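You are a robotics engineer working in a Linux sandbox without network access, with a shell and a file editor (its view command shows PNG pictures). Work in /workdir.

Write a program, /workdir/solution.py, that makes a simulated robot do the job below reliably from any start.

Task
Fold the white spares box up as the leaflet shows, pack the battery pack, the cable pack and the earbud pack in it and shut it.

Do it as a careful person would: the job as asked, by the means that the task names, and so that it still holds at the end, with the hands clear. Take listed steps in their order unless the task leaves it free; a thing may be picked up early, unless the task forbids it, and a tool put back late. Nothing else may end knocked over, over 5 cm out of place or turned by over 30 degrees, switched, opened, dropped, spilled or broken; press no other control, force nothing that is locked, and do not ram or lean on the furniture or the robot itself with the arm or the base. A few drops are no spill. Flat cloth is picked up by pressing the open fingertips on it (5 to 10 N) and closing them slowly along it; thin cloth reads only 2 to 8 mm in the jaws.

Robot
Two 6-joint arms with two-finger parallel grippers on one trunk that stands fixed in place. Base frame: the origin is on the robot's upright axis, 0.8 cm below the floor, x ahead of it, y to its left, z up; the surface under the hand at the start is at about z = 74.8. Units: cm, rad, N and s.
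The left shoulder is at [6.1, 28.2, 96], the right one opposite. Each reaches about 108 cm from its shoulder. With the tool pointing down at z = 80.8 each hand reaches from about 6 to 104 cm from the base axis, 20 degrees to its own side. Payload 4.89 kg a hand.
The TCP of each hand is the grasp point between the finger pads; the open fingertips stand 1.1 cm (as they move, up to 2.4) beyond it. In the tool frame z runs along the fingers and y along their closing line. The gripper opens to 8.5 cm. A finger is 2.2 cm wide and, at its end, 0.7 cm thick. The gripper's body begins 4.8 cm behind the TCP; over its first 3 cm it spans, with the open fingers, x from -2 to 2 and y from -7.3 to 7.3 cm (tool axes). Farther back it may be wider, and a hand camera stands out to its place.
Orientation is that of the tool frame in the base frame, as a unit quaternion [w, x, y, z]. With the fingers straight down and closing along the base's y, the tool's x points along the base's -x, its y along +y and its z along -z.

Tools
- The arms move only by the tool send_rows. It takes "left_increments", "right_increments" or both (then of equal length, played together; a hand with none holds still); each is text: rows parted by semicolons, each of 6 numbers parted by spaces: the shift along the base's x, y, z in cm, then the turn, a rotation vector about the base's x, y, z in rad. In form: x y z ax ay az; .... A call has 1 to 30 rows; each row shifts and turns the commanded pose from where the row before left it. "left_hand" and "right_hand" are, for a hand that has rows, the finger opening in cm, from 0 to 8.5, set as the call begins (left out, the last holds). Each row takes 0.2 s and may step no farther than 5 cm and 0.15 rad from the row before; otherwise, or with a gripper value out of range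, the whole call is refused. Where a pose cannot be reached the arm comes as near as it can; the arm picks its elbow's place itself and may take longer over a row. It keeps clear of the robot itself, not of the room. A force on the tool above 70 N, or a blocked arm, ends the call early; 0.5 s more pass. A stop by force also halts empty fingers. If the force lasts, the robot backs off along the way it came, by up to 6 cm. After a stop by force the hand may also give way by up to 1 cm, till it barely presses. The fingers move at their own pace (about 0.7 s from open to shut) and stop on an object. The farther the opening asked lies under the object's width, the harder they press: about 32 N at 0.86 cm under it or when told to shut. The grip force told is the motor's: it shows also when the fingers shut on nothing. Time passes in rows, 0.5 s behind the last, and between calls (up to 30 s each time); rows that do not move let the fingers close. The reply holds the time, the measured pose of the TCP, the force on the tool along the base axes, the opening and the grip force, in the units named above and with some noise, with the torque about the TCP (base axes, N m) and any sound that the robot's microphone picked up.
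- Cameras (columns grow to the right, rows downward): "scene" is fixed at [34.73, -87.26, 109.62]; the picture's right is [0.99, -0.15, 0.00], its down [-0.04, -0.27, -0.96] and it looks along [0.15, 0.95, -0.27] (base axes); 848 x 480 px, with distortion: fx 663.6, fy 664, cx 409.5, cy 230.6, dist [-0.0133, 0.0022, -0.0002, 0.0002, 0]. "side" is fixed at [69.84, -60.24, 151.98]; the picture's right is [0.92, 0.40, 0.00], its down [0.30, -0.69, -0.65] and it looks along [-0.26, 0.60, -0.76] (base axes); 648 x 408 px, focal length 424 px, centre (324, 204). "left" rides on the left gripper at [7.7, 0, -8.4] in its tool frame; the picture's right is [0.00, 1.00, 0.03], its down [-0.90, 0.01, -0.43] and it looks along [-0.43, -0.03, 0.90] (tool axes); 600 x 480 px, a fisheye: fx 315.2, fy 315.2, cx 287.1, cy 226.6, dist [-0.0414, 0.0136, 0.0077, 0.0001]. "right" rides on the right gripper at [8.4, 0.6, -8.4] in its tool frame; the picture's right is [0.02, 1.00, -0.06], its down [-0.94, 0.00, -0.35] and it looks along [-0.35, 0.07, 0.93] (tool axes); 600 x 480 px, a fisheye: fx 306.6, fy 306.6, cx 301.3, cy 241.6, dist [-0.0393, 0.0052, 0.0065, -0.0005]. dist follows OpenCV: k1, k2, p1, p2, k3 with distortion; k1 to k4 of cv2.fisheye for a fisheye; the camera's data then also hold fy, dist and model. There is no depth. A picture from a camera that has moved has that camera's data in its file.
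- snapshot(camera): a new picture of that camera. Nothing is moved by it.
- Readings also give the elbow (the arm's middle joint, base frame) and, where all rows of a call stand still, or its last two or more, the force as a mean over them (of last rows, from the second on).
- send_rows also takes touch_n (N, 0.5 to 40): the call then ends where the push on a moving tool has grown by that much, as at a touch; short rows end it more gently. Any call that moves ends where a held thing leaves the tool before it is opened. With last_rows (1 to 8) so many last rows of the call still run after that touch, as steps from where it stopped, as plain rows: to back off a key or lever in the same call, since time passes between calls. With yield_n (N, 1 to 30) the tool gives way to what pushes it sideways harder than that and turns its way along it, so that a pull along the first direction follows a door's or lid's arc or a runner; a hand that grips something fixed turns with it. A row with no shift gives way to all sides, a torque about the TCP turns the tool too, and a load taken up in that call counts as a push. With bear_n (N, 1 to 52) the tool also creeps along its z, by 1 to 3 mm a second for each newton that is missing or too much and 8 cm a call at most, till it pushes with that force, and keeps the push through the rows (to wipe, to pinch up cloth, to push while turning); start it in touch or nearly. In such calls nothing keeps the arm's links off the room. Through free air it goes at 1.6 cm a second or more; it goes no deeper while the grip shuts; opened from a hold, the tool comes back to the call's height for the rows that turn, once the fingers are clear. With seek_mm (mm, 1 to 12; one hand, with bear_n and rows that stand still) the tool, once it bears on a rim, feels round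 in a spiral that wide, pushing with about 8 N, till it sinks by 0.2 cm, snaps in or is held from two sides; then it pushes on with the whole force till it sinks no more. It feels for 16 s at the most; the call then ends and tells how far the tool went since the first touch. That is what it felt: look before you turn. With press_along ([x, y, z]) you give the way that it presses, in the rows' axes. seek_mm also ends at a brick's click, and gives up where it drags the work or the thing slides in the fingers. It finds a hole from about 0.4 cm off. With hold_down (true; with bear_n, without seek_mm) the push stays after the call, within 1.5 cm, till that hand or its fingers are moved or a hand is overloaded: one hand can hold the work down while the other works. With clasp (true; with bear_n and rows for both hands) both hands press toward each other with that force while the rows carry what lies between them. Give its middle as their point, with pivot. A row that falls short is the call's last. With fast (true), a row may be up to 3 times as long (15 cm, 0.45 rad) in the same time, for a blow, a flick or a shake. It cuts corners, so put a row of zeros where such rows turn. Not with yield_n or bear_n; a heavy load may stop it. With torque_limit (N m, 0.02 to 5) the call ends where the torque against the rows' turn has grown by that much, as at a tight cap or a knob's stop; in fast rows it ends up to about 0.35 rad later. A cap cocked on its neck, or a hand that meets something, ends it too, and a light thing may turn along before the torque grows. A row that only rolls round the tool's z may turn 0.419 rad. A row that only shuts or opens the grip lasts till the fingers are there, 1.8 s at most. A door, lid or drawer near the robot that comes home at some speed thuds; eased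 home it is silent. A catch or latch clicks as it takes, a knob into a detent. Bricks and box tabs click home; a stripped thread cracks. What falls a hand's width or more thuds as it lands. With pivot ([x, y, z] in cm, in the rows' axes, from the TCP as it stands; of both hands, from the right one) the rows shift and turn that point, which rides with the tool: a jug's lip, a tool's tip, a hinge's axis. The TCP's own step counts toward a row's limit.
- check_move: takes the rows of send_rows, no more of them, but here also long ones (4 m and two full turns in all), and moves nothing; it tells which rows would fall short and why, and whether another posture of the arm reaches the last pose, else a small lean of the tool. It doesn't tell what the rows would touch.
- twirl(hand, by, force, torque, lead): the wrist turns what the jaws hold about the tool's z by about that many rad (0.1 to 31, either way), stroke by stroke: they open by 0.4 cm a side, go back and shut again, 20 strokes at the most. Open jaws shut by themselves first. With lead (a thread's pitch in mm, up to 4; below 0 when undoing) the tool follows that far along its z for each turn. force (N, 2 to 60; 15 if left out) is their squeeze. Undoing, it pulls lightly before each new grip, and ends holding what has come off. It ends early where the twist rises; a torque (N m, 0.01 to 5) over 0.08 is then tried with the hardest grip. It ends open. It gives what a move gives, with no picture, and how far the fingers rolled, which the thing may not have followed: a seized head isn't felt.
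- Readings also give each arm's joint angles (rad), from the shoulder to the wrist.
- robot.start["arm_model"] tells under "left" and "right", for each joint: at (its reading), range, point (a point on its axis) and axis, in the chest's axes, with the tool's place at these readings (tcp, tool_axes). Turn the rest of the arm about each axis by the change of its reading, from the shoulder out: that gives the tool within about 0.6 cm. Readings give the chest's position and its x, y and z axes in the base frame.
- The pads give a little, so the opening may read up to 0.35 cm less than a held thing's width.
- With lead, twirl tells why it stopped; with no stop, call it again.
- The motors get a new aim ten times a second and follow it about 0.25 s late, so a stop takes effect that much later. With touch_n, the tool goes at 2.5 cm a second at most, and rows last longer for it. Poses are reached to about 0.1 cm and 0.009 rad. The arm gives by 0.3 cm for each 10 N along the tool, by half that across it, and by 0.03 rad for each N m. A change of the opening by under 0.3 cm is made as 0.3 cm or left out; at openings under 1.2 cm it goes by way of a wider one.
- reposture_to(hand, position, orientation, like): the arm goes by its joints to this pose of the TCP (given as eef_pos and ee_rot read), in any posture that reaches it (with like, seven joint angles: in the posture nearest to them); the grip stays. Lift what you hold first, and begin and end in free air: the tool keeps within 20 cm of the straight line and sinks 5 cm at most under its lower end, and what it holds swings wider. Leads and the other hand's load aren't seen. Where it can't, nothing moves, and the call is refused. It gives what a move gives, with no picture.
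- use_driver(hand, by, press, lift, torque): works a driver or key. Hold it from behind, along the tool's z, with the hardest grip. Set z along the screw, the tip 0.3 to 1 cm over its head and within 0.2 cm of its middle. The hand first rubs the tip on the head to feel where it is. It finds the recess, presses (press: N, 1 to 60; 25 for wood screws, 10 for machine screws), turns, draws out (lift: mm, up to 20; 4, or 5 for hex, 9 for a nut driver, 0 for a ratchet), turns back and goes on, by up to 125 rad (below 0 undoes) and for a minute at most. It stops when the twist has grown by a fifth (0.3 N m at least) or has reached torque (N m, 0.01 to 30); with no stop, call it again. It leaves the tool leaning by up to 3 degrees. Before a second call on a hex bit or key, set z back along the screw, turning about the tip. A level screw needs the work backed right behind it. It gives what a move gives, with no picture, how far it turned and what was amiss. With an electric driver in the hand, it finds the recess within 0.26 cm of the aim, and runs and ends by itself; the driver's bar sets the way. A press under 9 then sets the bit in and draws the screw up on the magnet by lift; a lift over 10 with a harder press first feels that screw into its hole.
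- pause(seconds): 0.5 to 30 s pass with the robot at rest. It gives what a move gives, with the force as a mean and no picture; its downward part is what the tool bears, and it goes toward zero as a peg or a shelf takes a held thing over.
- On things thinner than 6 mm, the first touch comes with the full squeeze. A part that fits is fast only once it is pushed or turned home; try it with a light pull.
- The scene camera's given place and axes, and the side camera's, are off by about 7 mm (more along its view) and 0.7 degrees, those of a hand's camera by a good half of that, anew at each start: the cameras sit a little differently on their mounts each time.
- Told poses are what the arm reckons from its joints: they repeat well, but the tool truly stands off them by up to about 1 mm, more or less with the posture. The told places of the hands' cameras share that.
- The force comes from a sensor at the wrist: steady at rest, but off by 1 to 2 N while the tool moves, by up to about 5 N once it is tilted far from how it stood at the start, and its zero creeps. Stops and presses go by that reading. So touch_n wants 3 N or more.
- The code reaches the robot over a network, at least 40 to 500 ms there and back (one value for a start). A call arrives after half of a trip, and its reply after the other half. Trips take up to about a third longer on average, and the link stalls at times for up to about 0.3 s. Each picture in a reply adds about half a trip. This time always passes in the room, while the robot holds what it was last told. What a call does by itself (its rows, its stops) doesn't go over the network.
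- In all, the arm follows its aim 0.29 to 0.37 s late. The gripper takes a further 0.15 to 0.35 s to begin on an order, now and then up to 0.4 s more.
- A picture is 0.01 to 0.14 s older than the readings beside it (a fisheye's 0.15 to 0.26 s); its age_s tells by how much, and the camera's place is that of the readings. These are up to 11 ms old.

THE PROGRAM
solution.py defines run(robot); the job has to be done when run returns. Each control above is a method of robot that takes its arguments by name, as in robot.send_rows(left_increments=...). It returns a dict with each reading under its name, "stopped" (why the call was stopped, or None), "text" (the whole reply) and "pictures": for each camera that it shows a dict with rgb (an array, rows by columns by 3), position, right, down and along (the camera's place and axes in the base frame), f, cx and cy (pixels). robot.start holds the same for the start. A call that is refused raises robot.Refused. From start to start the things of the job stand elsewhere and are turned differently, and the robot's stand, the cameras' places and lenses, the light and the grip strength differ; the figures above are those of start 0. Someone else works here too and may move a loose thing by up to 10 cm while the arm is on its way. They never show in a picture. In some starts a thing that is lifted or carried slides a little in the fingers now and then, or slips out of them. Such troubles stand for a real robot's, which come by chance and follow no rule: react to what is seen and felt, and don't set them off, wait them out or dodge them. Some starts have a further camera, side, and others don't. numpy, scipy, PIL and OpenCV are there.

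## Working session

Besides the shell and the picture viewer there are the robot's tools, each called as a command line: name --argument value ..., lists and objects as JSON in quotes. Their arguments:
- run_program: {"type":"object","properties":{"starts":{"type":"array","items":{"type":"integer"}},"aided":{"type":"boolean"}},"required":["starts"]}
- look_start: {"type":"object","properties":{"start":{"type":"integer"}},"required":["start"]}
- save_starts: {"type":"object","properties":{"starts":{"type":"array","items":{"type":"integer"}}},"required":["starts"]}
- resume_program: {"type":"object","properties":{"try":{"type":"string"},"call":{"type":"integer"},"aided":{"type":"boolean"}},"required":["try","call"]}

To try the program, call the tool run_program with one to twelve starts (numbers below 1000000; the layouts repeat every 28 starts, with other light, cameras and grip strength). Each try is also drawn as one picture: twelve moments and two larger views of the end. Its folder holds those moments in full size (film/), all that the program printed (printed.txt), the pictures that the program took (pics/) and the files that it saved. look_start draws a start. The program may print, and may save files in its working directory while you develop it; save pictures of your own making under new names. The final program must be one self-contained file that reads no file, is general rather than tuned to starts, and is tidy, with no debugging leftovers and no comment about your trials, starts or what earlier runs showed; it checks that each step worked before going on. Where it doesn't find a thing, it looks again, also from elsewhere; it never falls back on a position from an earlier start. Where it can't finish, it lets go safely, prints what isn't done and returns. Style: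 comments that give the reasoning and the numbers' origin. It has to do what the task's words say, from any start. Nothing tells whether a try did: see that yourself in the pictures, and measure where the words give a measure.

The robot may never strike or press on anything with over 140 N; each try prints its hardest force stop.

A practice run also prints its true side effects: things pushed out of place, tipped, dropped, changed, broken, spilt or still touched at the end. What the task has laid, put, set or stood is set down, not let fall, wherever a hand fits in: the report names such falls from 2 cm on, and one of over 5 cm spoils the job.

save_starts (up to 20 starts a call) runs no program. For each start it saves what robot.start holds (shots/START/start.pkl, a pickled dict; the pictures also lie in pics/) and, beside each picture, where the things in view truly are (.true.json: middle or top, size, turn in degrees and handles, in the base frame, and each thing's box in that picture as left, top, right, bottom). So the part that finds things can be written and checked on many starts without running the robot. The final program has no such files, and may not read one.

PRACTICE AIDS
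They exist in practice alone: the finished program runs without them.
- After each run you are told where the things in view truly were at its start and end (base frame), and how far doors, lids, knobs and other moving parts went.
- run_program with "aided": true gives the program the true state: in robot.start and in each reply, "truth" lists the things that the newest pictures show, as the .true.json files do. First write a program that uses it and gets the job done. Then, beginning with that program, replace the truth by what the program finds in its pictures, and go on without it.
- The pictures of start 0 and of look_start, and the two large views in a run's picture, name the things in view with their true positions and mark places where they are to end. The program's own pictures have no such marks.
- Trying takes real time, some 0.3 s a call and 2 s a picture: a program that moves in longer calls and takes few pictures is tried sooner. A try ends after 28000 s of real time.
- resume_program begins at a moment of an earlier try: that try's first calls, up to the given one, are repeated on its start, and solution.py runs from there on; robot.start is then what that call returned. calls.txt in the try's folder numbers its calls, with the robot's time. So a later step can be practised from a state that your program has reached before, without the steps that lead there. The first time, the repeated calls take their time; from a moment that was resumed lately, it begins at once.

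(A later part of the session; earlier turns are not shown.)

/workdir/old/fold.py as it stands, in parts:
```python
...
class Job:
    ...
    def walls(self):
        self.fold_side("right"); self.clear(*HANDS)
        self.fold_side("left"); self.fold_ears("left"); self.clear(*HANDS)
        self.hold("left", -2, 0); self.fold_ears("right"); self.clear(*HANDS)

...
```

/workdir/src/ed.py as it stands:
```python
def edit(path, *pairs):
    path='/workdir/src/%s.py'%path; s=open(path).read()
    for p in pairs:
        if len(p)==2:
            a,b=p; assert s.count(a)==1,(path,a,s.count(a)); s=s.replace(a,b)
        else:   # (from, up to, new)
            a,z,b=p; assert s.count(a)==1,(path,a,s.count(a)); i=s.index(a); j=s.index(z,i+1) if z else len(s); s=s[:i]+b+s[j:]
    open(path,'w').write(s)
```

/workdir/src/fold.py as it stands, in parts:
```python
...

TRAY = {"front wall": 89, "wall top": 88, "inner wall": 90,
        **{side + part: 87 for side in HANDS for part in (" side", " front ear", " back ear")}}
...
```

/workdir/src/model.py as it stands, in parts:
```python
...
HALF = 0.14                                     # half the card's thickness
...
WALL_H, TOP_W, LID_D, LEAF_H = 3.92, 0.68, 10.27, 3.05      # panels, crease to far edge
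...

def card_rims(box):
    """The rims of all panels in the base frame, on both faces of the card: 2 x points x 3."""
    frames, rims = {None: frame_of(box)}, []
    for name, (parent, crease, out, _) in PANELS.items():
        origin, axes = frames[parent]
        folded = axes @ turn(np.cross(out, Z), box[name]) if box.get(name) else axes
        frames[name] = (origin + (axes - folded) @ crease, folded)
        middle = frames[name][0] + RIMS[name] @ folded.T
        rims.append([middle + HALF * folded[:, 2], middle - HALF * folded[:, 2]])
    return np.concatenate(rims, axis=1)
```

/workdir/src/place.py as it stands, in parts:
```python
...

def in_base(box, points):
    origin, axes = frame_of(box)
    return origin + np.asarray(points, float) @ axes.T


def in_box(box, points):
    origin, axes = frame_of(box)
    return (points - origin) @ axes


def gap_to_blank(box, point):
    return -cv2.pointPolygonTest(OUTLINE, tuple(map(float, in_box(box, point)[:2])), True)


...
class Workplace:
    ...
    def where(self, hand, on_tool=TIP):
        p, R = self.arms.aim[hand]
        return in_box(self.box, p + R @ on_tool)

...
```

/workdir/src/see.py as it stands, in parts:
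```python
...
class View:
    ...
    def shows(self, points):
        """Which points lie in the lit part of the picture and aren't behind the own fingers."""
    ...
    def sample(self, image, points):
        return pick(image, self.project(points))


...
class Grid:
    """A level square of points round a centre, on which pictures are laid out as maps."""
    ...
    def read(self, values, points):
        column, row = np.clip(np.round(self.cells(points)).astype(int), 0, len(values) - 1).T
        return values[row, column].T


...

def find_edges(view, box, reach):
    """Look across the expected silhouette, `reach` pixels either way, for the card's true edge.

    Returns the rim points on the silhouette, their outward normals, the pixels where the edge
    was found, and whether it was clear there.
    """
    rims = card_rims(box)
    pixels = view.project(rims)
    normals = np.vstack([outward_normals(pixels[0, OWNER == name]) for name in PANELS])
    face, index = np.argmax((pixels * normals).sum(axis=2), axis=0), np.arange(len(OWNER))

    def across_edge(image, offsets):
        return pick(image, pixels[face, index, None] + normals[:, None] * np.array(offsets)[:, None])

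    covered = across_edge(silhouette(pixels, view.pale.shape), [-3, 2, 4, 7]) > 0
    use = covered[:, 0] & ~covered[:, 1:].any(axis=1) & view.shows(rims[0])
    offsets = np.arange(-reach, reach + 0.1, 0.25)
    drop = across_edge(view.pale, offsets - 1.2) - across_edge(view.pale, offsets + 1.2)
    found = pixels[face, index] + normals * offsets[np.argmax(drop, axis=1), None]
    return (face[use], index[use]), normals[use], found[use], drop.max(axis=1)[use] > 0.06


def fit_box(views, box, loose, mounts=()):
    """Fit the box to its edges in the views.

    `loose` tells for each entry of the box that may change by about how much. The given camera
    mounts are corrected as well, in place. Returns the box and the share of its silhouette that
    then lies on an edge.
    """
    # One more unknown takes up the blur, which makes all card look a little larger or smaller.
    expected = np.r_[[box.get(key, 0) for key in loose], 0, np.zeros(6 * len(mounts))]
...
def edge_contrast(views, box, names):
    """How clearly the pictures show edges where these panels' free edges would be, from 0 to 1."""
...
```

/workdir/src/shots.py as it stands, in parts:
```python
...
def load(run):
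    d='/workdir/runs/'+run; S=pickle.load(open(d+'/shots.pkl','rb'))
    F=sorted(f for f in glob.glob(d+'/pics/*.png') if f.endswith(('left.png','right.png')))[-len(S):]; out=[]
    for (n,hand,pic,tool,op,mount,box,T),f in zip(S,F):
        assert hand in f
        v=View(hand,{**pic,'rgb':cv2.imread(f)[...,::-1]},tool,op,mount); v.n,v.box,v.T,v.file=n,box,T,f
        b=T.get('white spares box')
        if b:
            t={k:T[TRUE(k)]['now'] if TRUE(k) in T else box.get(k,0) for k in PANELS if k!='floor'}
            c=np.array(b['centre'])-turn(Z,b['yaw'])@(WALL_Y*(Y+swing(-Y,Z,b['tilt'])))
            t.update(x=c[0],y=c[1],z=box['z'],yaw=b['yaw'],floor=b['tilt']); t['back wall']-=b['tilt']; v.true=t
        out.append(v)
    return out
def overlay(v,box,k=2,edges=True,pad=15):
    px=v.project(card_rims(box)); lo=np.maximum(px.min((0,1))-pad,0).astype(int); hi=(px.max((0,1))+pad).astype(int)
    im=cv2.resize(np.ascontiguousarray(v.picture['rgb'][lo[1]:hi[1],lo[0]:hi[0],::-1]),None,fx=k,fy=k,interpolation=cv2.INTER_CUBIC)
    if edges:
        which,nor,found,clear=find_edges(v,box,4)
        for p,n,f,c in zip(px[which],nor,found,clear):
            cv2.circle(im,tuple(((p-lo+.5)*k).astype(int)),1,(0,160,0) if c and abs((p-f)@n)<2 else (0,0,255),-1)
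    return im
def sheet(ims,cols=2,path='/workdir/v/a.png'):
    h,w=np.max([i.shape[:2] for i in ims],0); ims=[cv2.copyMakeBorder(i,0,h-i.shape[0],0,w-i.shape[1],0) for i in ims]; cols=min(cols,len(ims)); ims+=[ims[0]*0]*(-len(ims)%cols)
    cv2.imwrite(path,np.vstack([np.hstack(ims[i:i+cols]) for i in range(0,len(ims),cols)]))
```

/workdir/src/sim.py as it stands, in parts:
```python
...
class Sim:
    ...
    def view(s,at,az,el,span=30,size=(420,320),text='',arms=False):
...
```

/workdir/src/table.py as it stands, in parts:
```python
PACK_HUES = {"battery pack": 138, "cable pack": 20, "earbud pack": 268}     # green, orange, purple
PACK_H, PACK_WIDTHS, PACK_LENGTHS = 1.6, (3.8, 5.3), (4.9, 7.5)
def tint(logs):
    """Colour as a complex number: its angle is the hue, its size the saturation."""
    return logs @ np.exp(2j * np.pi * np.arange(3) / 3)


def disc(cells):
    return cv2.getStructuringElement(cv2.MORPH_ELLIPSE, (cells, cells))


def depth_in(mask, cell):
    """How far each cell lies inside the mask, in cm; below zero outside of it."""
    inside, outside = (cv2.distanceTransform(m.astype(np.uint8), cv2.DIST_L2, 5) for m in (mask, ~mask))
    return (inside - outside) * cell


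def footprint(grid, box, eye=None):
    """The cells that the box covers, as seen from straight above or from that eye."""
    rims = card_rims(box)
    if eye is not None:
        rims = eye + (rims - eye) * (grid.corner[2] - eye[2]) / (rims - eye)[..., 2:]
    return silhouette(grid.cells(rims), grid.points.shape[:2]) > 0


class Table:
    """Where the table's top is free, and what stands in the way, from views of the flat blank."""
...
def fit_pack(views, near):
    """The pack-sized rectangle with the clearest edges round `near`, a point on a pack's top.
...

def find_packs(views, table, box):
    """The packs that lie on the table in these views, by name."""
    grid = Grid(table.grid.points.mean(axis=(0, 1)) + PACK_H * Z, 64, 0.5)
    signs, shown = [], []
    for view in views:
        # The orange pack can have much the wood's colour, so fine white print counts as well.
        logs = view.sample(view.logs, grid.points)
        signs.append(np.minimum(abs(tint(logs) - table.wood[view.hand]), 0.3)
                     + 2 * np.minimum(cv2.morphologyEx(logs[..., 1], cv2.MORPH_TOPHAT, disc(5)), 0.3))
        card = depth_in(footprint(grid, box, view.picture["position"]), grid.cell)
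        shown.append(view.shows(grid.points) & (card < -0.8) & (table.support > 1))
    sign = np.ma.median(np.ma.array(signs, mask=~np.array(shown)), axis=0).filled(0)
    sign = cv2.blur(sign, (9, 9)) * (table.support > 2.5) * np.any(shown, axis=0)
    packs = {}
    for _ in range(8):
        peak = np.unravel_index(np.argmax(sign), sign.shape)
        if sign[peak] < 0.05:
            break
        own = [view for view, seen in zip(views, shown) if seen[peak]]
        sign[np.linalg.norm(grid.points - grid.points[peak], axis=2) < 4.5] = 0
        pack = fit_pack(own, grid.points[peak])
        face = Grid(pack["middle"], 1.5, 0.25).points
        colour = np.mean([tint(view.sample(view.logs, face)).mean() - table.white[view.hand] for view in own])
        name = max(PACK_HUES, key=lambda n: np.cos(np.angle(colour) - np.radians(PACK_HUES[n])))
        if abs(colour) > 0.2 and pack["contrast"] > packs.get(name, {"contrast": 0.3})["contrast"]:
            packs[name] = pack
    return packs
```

View /workdir/v/a.png

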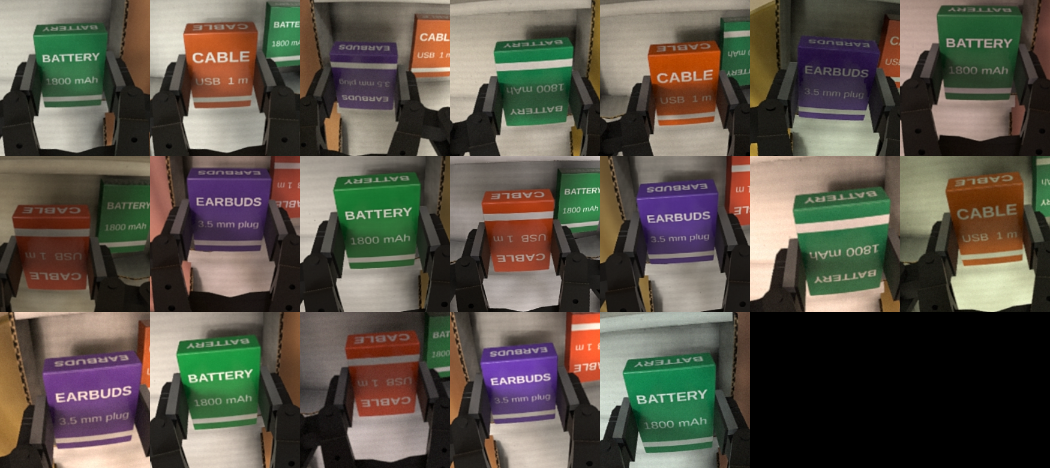

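```bash
cd /workdir; for s in 0 5 15 16 20 26; do echo "$s: $(grep -E '^[0-9]+ look |^==' runs/036_start$s/log.txt | awk '/^==/{printf "| ";next}{printf "%d ",$3*100}')"; done; grep -h -E '^[0-9]+ look .* l~' runs/036*/log.txt; grep -h survey\  runs/036*/log.txt | grep -v == | cut -c1-60;  grep -h -o -E 'err [-0-9.,/]*' runs/036*/log.txt | tr ',/' '  ' | awk '{if($2*$2+$3*$3>0.08||$5*$5>0.6)print}' | tr '\n' ';'; cat > /tmp/a.py <<'E'
import sys; sys.path.insert(0,'/workdir/src')
from shots import *
import re
ims=[]
for r in ('036_start0','036_start5','036_start16','036_start20'):
    L=sorted((float(m[2]),int(m[1])) for m in re.finditer(r'(\d+) look ([\d.]+)',open('runs/%s/log.txt'%r).read())); n=L[0][1]
    ims+=[overlay(v,v.true,1.2) for v in load(r) if v.n in (n-1,n)]
sheet(ims,4)
E
python3 /tmp/a.py
```

```text
0: | 100 89 93 85 70 | 72 75 | 76 74 | 73 | 87 | 77 77 81 68 | 64 63 63 | 73 | 
5: | 98 99 93 91 91 | 92 95 | 94 96 | 89 86 | 90 97 | 95 92 98 88 | 87 86 87 | 88 | 
15: | 100 87 94 94 91 | 93 95 | 94 93 | 83 | 83 92 | 88 88 93 78 | 76 72 76 | 77 | 
16: | 100 94 95 89 | 91 93 | 89 91 | 83 84 85 | 89 79 90 | 87 86 93 80 | 75 76 75 | 
20: | 100 100 88 92 91 86 | 91 94 | 95 94 | 92 94 | 94 | 91 93 94 91 | 90 
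26: | 100 100 91 87 92 91 | 85 88 88 | 90 89 | 93 | 63 71 71 65 71 
475 look 0.73 l~96 bw~67 lf~86 err 0.5,-0.7,0.0/-0.2  
441 look 0.77 l~129 bw~93 lf~86 err 0.1,0.9,0.0/0.1  
490 look 0.88 l~94 bw~84 lf~86 err 0.0,0.0,0.0/0.6  
1 survey r(17.7,-5.8,33.2) F(0,0,-1) w8.51 box=5.5,-12.9,0.4
18 survey r(-0.1,0.0,-0.3) F(0,0,1)   t
19 survey r(-0.1,0.0,8.2) F(0,0,0)  
19 survey e(0.0,0.0) b(-0.7,-0.6) c(-0.1,0.1)  
1 survey r(24.8,1.2,29.1) F(0,0,0) w8.51 box=-7.2,17.4,-1.2/
18 survey l(0.0,0.0,-0.2) F(0,0,1)   t
19 survey l(0.0,0.0,8.1) F(0,0,-1)  
19 survey e(-0.1,-0.1) c(-0.1,0.2) b(-0.1,0.0)  
1 survey r(20.2,2.8,34.0) F(0,-1,0) w8.52 box=1.9,16.1,-0.9/
20 survey r(-0.1,0.0,0.0) F(0,0,1)   t
21 survey r(0.0,0.0,8.1) F(0,0,0)  
21 survey e(-0.1,0.0) c(-0.2,0.1) b(-0.2,0.0)  
1 survey r(20.7,-6.9,37.4) F(0,0,0) w8.53 box=3.6,-8.9,-0.7/
16 survey r(-0.1,0.0,0.4) F(0,0,1)   t
17 survey r(0.0,0.0,8.2) F(-1,0,-1)  
17 survey e(0.1,0.0) c(0.0,0.0) b(0.0,0.0)  
1 survey r(38.0,-6.8,37.3) F(-1,0,0) w8.52 box=13.3,-11.1,-0
16 survey r(0.1,0.0,-0.1) F(0,0,1)   t
17 survey r(0.1,0.0,8.1) F(0,0,0)  
17 survey e(-0.2,0.0) c(-0.1,0.0) b(0.0,0.0)  
1 survey r(-6.2,-11.9,40.2) F(0,0,0) w8.52 box=-21.9,-16.2,-
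16 survey l(0.0,0.0,0.4) F(1,0,1)   t
17 survey l(0.0,0.1,8.1) F(0,0,0)  
17 survey e(0.1,-0.1) c(0.0,0.0) b(0.0,-0.1)  
err 0.5 -0.7 0.0 -0.2;err 0.1 0.9 0.0 0.1;
```

View /workdir/v/a.png

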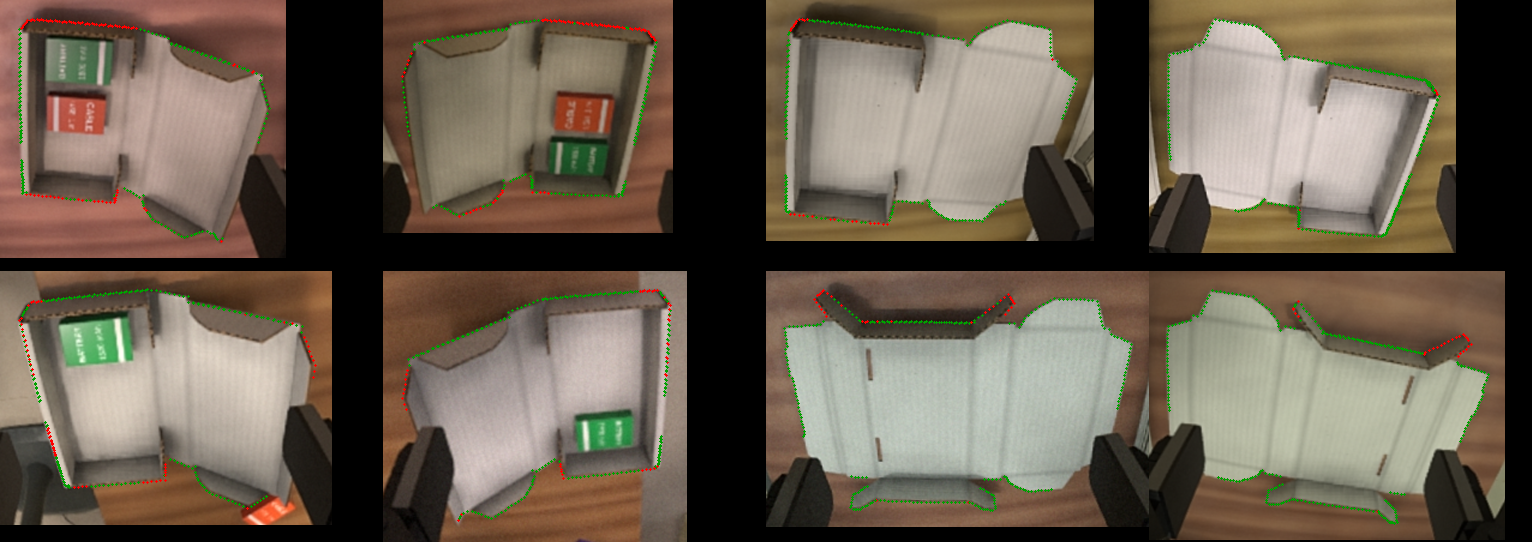

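```bash
cd /workdir; cat > /tmp/a.py <<'E'
import sys; sys.path.insert(0,'/workdir/src')
from shots import *
import shots,re,inspect,time
src=open('src/see.py').read(); f=src[src.index('def find_edges'):src.index('def fit_box')]
f=f.replace("    found = pixels","    drop += K * abs(across_edge(view.logs, offsets - 1.2) - across_edge(view.logs, offsets + 1.2)).mean(axis=2)\n    found = pixels").replace('> 0.06','> TH')
exec(f,shots.__dict__)
P=[]
for r in sys.argv[1:]:
    V=load(r); prev=None
    for m in re.finditer(r'(\d+) look \d',open('runs/%s/log.txt'%r).read()):
        vs=[v for v in V if v.n in (int(m[1])-1,int(m[1]))]; t=vs[1].true
        big=prev and max(abs(prev[k]-t[k]) for k in ('floor','back wall','front wall','lid'))>25
        P.append((r,vs,t,{**prev,**{k:t[k] for k in('x','y','yaw')}} if big else None)); prev=t
for K,TH in ((0,.06),(.15,.07),(.3,.08),(.5,.1)):
    shots.K,shots.TH=K,TH; S=[];E=[];W=[];t0=time.time()
    for r,vs,t,w in P:
        b,s=fit_box(vs,{**t,'x':t['x']+.4,'y':t['y']-.4},dict(x=2,y=2,yaw=5)); S.append(s); E.append(np.hypot(b['x']-t['x'],b['y']-t['y']))
        if w: W.append(s-fit_box(vs,w,dict(x=2,y=2,yaw=5))[1])
    print(K,'share',np.percentile(S,[0,10,50]).round(2),'err',np.percentile(E,[50,90,100]).round(2),'margin',np.percentile(W,[0,25,50]).round(2),'%.2fs'%((time.time()-t0)/(len(S)+len(W))))
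E
python3 /tmp/a.py 036_start0 036_start15 > /tmp/o1 & python3 /tmp/a.py 036_start16 036_start5 033_start10; wait; cat /tmp/o1
```

```text
0 share [0.81 0.85 0.92] err [0.1  0.18 0.21] margin [0.1  0.27 0.39] 0.14s
0.15 share [0.83 0.88 0.93] err [0.09 0.18 0.21] margin [0.11 0.27 0.38] 0.14s
0.3 share [0.83 0.88 0.94] err [0.1  0.18 0.29] margin [0.11 0.27 0.34] 0.15s
0.5 share [0.65 0.89 0.94] err [0.1  0.19 0.89] margin [0.12 0.18 0.28] 0.15s
0 share [0.68 0.72 0.89] err [0.07 0.13 0.71] margin [0.12 0.23 0.32] 0.14s
0.15 share [0.7  0.75 0.9 ] err [0.07 0.14 0.72] margin [0.11 0.25 0.3 ] 0.14s
0.3 share [0.76 0.78 0.89] err [0.07 0.14 0.71] margin [0.11 0.25 0.34] 0.14s
0.5 share [0.73 0.8  0.9 ] err [0.08 0.14 0.68] margin [0.1  0.23 0.35] 0.15s
```

```bash
cd /workdir/src; python3 - <<'E'
from ed import edit
edit('see',('''    found = pixels[face, index] +''','''    # Outer faces in shade take on the wood's colour, so a step in brightness counts as well.
    drop += 0.28 * abs(across_edge(view.logs, offsets - 1.2) - across_edge(view.logs, offsets + 1.2)).mean(axis=2)
    found = pixels[face, index] +'''),('> 0.06','> 0.08'))
E
cd ..; cat > /tmp/a.py <<'E'
import sys; sys.path.insert(0,'/workdir/src')
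from shots import *
ims=[]
for r in ('033_start1','033_start10','036_start0','036_start5','036_start15'):
    vs=load(r)[-2:]; b={**vs[0].box,'lid':94,'back wall':87,'flap':86}
    b,s=fit_box(vs,b,dict(x=2,y=2,yaw=5)); t=vs[1].true
    print(r,round(s,2),np.round([b['x']-t['x'],b['y']-t['y']],1),[int(100*edge_contrast(vs,{**b,'lid':a},['lid'])) for a in range(62,101,4)],[int(100*fit_box(vs,{**b,'lid':a},dict(x=2,y=2,yaw=5))[1]) for a in (60,70,80)])
    for v in vs: ims.append(overlay(v,b,1.2,pad=25))
sheet(ims,10)
E
python3 /tmp/a.py
```

```text
033_start1 0.87 [ 0.2 -0. ] [43, 47, 48, 33, 41, 45, 68, 85, 93, 57] [75, 76, 78]
033_start10 0.86 [ 0.  -0.1] [32, 37, 37, 36, 40, 60, 71, 86, 92, 54] [60, 77, 78]
036_start0 0.72 [ 0.6 -0.2] [21, 24, 28, 33, 40, 43, 48, 53, 55, 45] [66, 67, 70]
036_start5 0.85 [ 0.1 -0. ] [37, 49, 51, 53, 55, 61, 71, 87, 95, 56] [77, 77, 77]
036_start15 0.76 [ 0.2 -0.1] [34, 37, 46, 51, 53, 58, 60, 83, 89, 56] [74, 70, 70]
```

View /workdir/v/a.png

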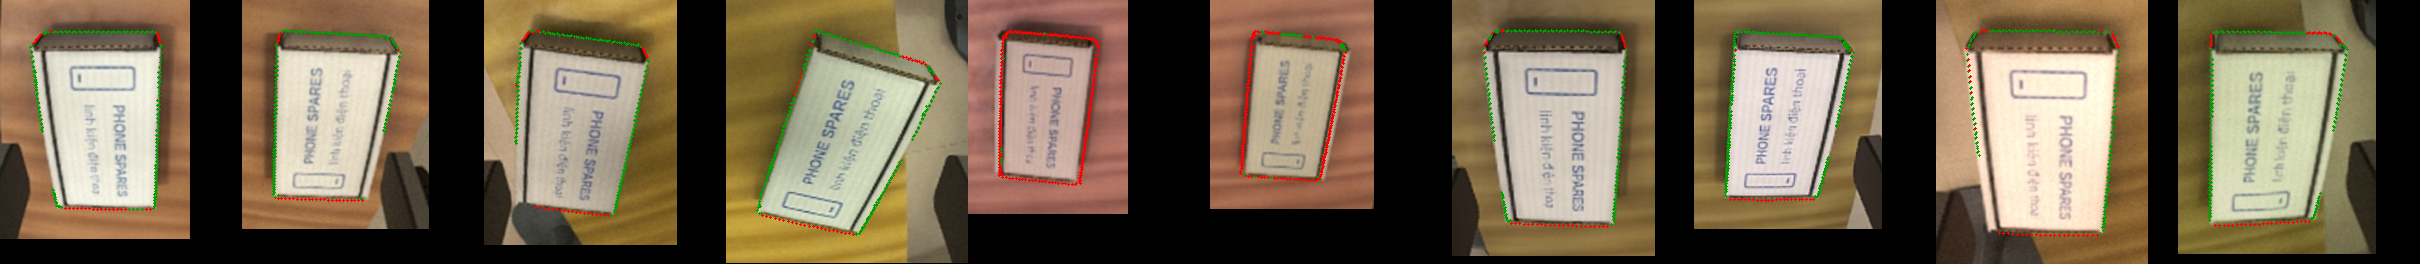

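```bash
cd /workdir; cat > src/t4.py <<'E'
"""measured fold vs truth in the logs of runs (args: prefixes); prints those off by >7"""
import sys,glob,pickle,re
AB=lambda k:''.join(w[0] for w in k.split())
n=0
for a in sys.argv[1:]:
  for d in sorted(glob.glob('/workdir/runs/%s*'%a)):
    for tag,_,T in pickle.load(open(d+'/log.pkl','rb')):
        now={AB(k):v['now'] for k,v in T.items() if 'now' in v}
        if 'white spares box' in T: now['f']=T['white spares box']['tilt']; now['bw']=now.get('bw',0)-now['f']
        for k,v in re.findall(r'(\w+)~(-?\d+)',tag):
            n+=1
            if k in now and abs(now[k]-int(v))>7: print(d[-7:],tag.split()[0],k,v,round(now[k]),end='; ')
print(n)
E
python3 src/t4.py 033 036; ./ll runs/036_start26/log.txt 2 2 'press_on|travel|look_from|goal' | cut -c1-110
```

```text
_start1 309 bw 32 40; _start1 309 l 12 0; _start1 330 bw 32 40; _start1 330 l 12 0; _start1 355 l 11 0; _start1 378 bw 32 40; _start1 378 l 12 0; start10 362 bw 33 40; start10 362 l 10 0; start10 383 bw 32 40; start10 383 l 11 0; start10 408 bw 32 40; start10 408 l 11 0; start10 444 bw 32 40; start10 444 l 12 0; start10 472 l 72 93; _start0 52 lfe -32 -39; _start0 52 lbe -2 -39; _start0 229 wt 22 89; _start0 229 iw 40 90; _start0 325 lf 44 52; _start0 475 bw 67 87; start15 147 rfe 100 79; start15 223 wt 70 88; start15 441 l 129 95; start16 113 lfe 102 81; start16 291 wt 69 87; start20 71 lfe 2 -41; start20 279 wt 74 88; start26 104 lbe 0 -41; start26 744 wt 56 72; start26 744 iw 57 101; _start5 267 wt 27 87; _start5 267 iw 75 92; 232
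247 slide r(10.2,0.0,1.5) F(0,0,0) w4.52  
248 slide r(10.2,0.0,1.2) F(-1,0,0) w0.27 rs=90 
249 slide r(10.4,1.1,1.3) F(0,-1,0) w0.27 box=0.2,1.1,0.0/-88/0 
250 slide r(10.2,0.0,1.5) F(0,0,0) w4.49 rs=88 
255 look 0.85  err 0.0,-0.1,0.0/0.1  
261 sweep_ear l(-14.1,-6.9,0.5) F(0,-1,-1)  
262 sweep_ear l(-8.8,-9.4,0.5) F(-1,0,-1) lfe=38 
263 sweep_ear l(-7.3,-2.2,0.5) F(1,-1,-1) lfe=156 ls=87 
264 sweep_ear l(-6.9,-8.1,6.0) F(0,-1,0) lfe=80 
266 sweep_ear l(-14.1,6.7,0.5) F(0,-1,0)  
267 sweep_ear l(-8.7,9.2,0.6) F(-1,-1,-1) ls=90 lbe=42 
268 sweep_ear l(-8.1,1.6,0.6) F(1,0,0) ls=86 lbe=170 
269 sweep_ear l(-6.8,8.0,6.0) F(0,0,-1) lbe=88 
275 look 0.88 lfe~78 lbe~90 ls~88 err 0.0,-0.1,0.0/0.0  
375 sweep_ear r(14.1,-6.7,0.7) F(0,0,0)  
376 sweep_ear r(8.8,-9.2,0.6) F(0,-1,0) rs=90 rfe=40 
377 sweep_ear r(7.4,-2.2,0.7) F(-1,-1,-1) rs=85 rfe=156 
378 sweep_ear r(7.0,-8.0,6.1) F(0,0,0) rfe=80 
380 sweep_ear r(14.1,6.8,0.6) F(-1,0,-1)  
381 sweep_ear r(8.8,9.3,0.7) F(0,1,-1) rbe=42 rs=90 
382 sweep_ear r(8.2,1.6,0.7) F(-1,1,0) rbe=170 rs=85 
383 sweep_ear r(7.0,7.9,6.1) F(0,0,0) rbe=88 
391 look 0.88 rfe~78 rbe~86 rs~86 err 0.0,-0.1,0.0/-0.0  
== 2 fold_ears done, call 391, 391 s
845 FAILED the floor does not stay folded  
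PRINT FAILED the floor does not stay folded
```

```bash
cd /workdir/src; python3 - <<'E'
from ed import edit
s=open('place.py').read(); i=s.index('def in_base'); j=s.index('def gap_to_blank'); part=s[i:j]; open('place.py','w').write(s[:i]+s[j:])
edit('model',('def card_rims',part+'def card_rims'))
edit('table',('def find_packs','    packs = {}\n','''def in_tray(box, points, eye):
    """Which of these points, at a pack's height, lie in the box and are seen over its walls."""
    at_rim = points + (eye - points) * (WALL_H - PACK_H) / (eye - points)[..., 2:]
    return np.all([(abs(in_box(box, p)[..., :2]) < (9.3, 4.3)).all(axis=-1) for p in (points, at_rim)], axis=0)


def find_packs(views, table, box):
    """The packs that lie on the table or in the box in these views, by name."""
    grid = Grid(table.grid.points.mean(axis=(0, 1)) + PACK_H * Z, 64, 0.5)
    signs, shown = [], []
    for view in views:
        logs, eye = view.sample(view.logs, grid.points), view.picture["position"]
        inside = in_tray(box, grid.points, eye)
        beside = (depth_in(footprint(grid, box, eye), grid.cell) < -0.8) & (table.support > 1)
        # The orange pack can have much the wood's colour, so fine white print counts as well.
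        ground = np.where(inside, table.white[view.hand], table.wood[view.hand])
        signs.append(np.minimum(abs(tint(logs) - ground), 0.3)
                     + 2 * np.minimum(cv2.morphologyEx(logs[..., 1], cv2.MORPH_TOPHAT, disc(5)), 0.3))
        shown.append(view.shows(grid.points) & (inside | beside))
    sign = np.ma.median(np.ma.array(signs, mask=~np.array(shown)), axis=0).filled(0)
    sign = cv2.blur(sign, (9, 9)) * (table.support > 2.5) * np.any(shown, axis=0)
'''),
('        pack = fit_pack(own, grid.points[peak])\n','''        near = grid.points[peak]
        pack = fit_pack(own, near + 2 * HALF * Z * in_tray(box, near, near + Z))
'''))
E
cd ..; cat > src/t5.py <<'E'
"""find_packs on all look pairs of the packing step"""
import sys; sys.path.insert(0,'/workdir/src')
from shots import *
import re,time
for r in sys.argv[1:]:
    V=load(r); T=Table(V[:4],V[6].box); txt=open('/workdir/runs/%s/log.txt'%r).read(); txt=txt[txt.index('== 6'):txt.index('== 7')]; print(r,end=': ')
    for m in re.finditer(r'(\d+) look \d',txt):
        vs=[v for v in V if v.n in (int(m[1])-1,int(m[1]))]; b=vs[1].true; P=find_packs(vs,T,b)
        for n in PACK_HUES:
            t=vs[1].T[n]; ins=abs(in_box(b,t['centre'])).max()<10
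            if n in P:
                e=np.linalg.norm((P[n]['middle']-t['centre'])[:2]); a=(P[n]['yaw']-t['yaw']+90)%180-90
                if ins or e>.5: print('%s%.1f%s'%(n[0].upper() if ins else n[0],e,'/%d'%a if abs(a)>4 else ''),end=' ')
            elif ins: print(n[0].upper()+'MISS',end=' ')
        print('|',end=' ')
    print()
E
python3 src/t5.py 033_start1 033_start10 036_start0 > /tmp/o1 & time python3 src/t5.py 036_start5 036_start15 036_start16; wait; cat /tmp/o1
```

```text
036_start5: B0.1 | B0.1 C0.2 | B0.4 C0.1 E0.3 | 
036_start15: B0.1 | B0.4 C0.4 | B0.2 C0.4 E0.6/89 | 
036_start16: B0.6 | B0.6 C0.2 | B0.6 C0.2 E0.8 | 
033_start1: B0.3 | B0.6 C0.3 | B0.6 C0.5 E0.2 | 
033_start10: B0.2 c1.1/-90 | B0.8 C0.1 | B0.3 C0.0 E0.4/-90 | 
036_start0: B0.1 | B0.1 C0.1 | B0.1 C0.4 E0.3 | 
real	0m10.271s
user	0m9.291s
sys	0m0.741s
```

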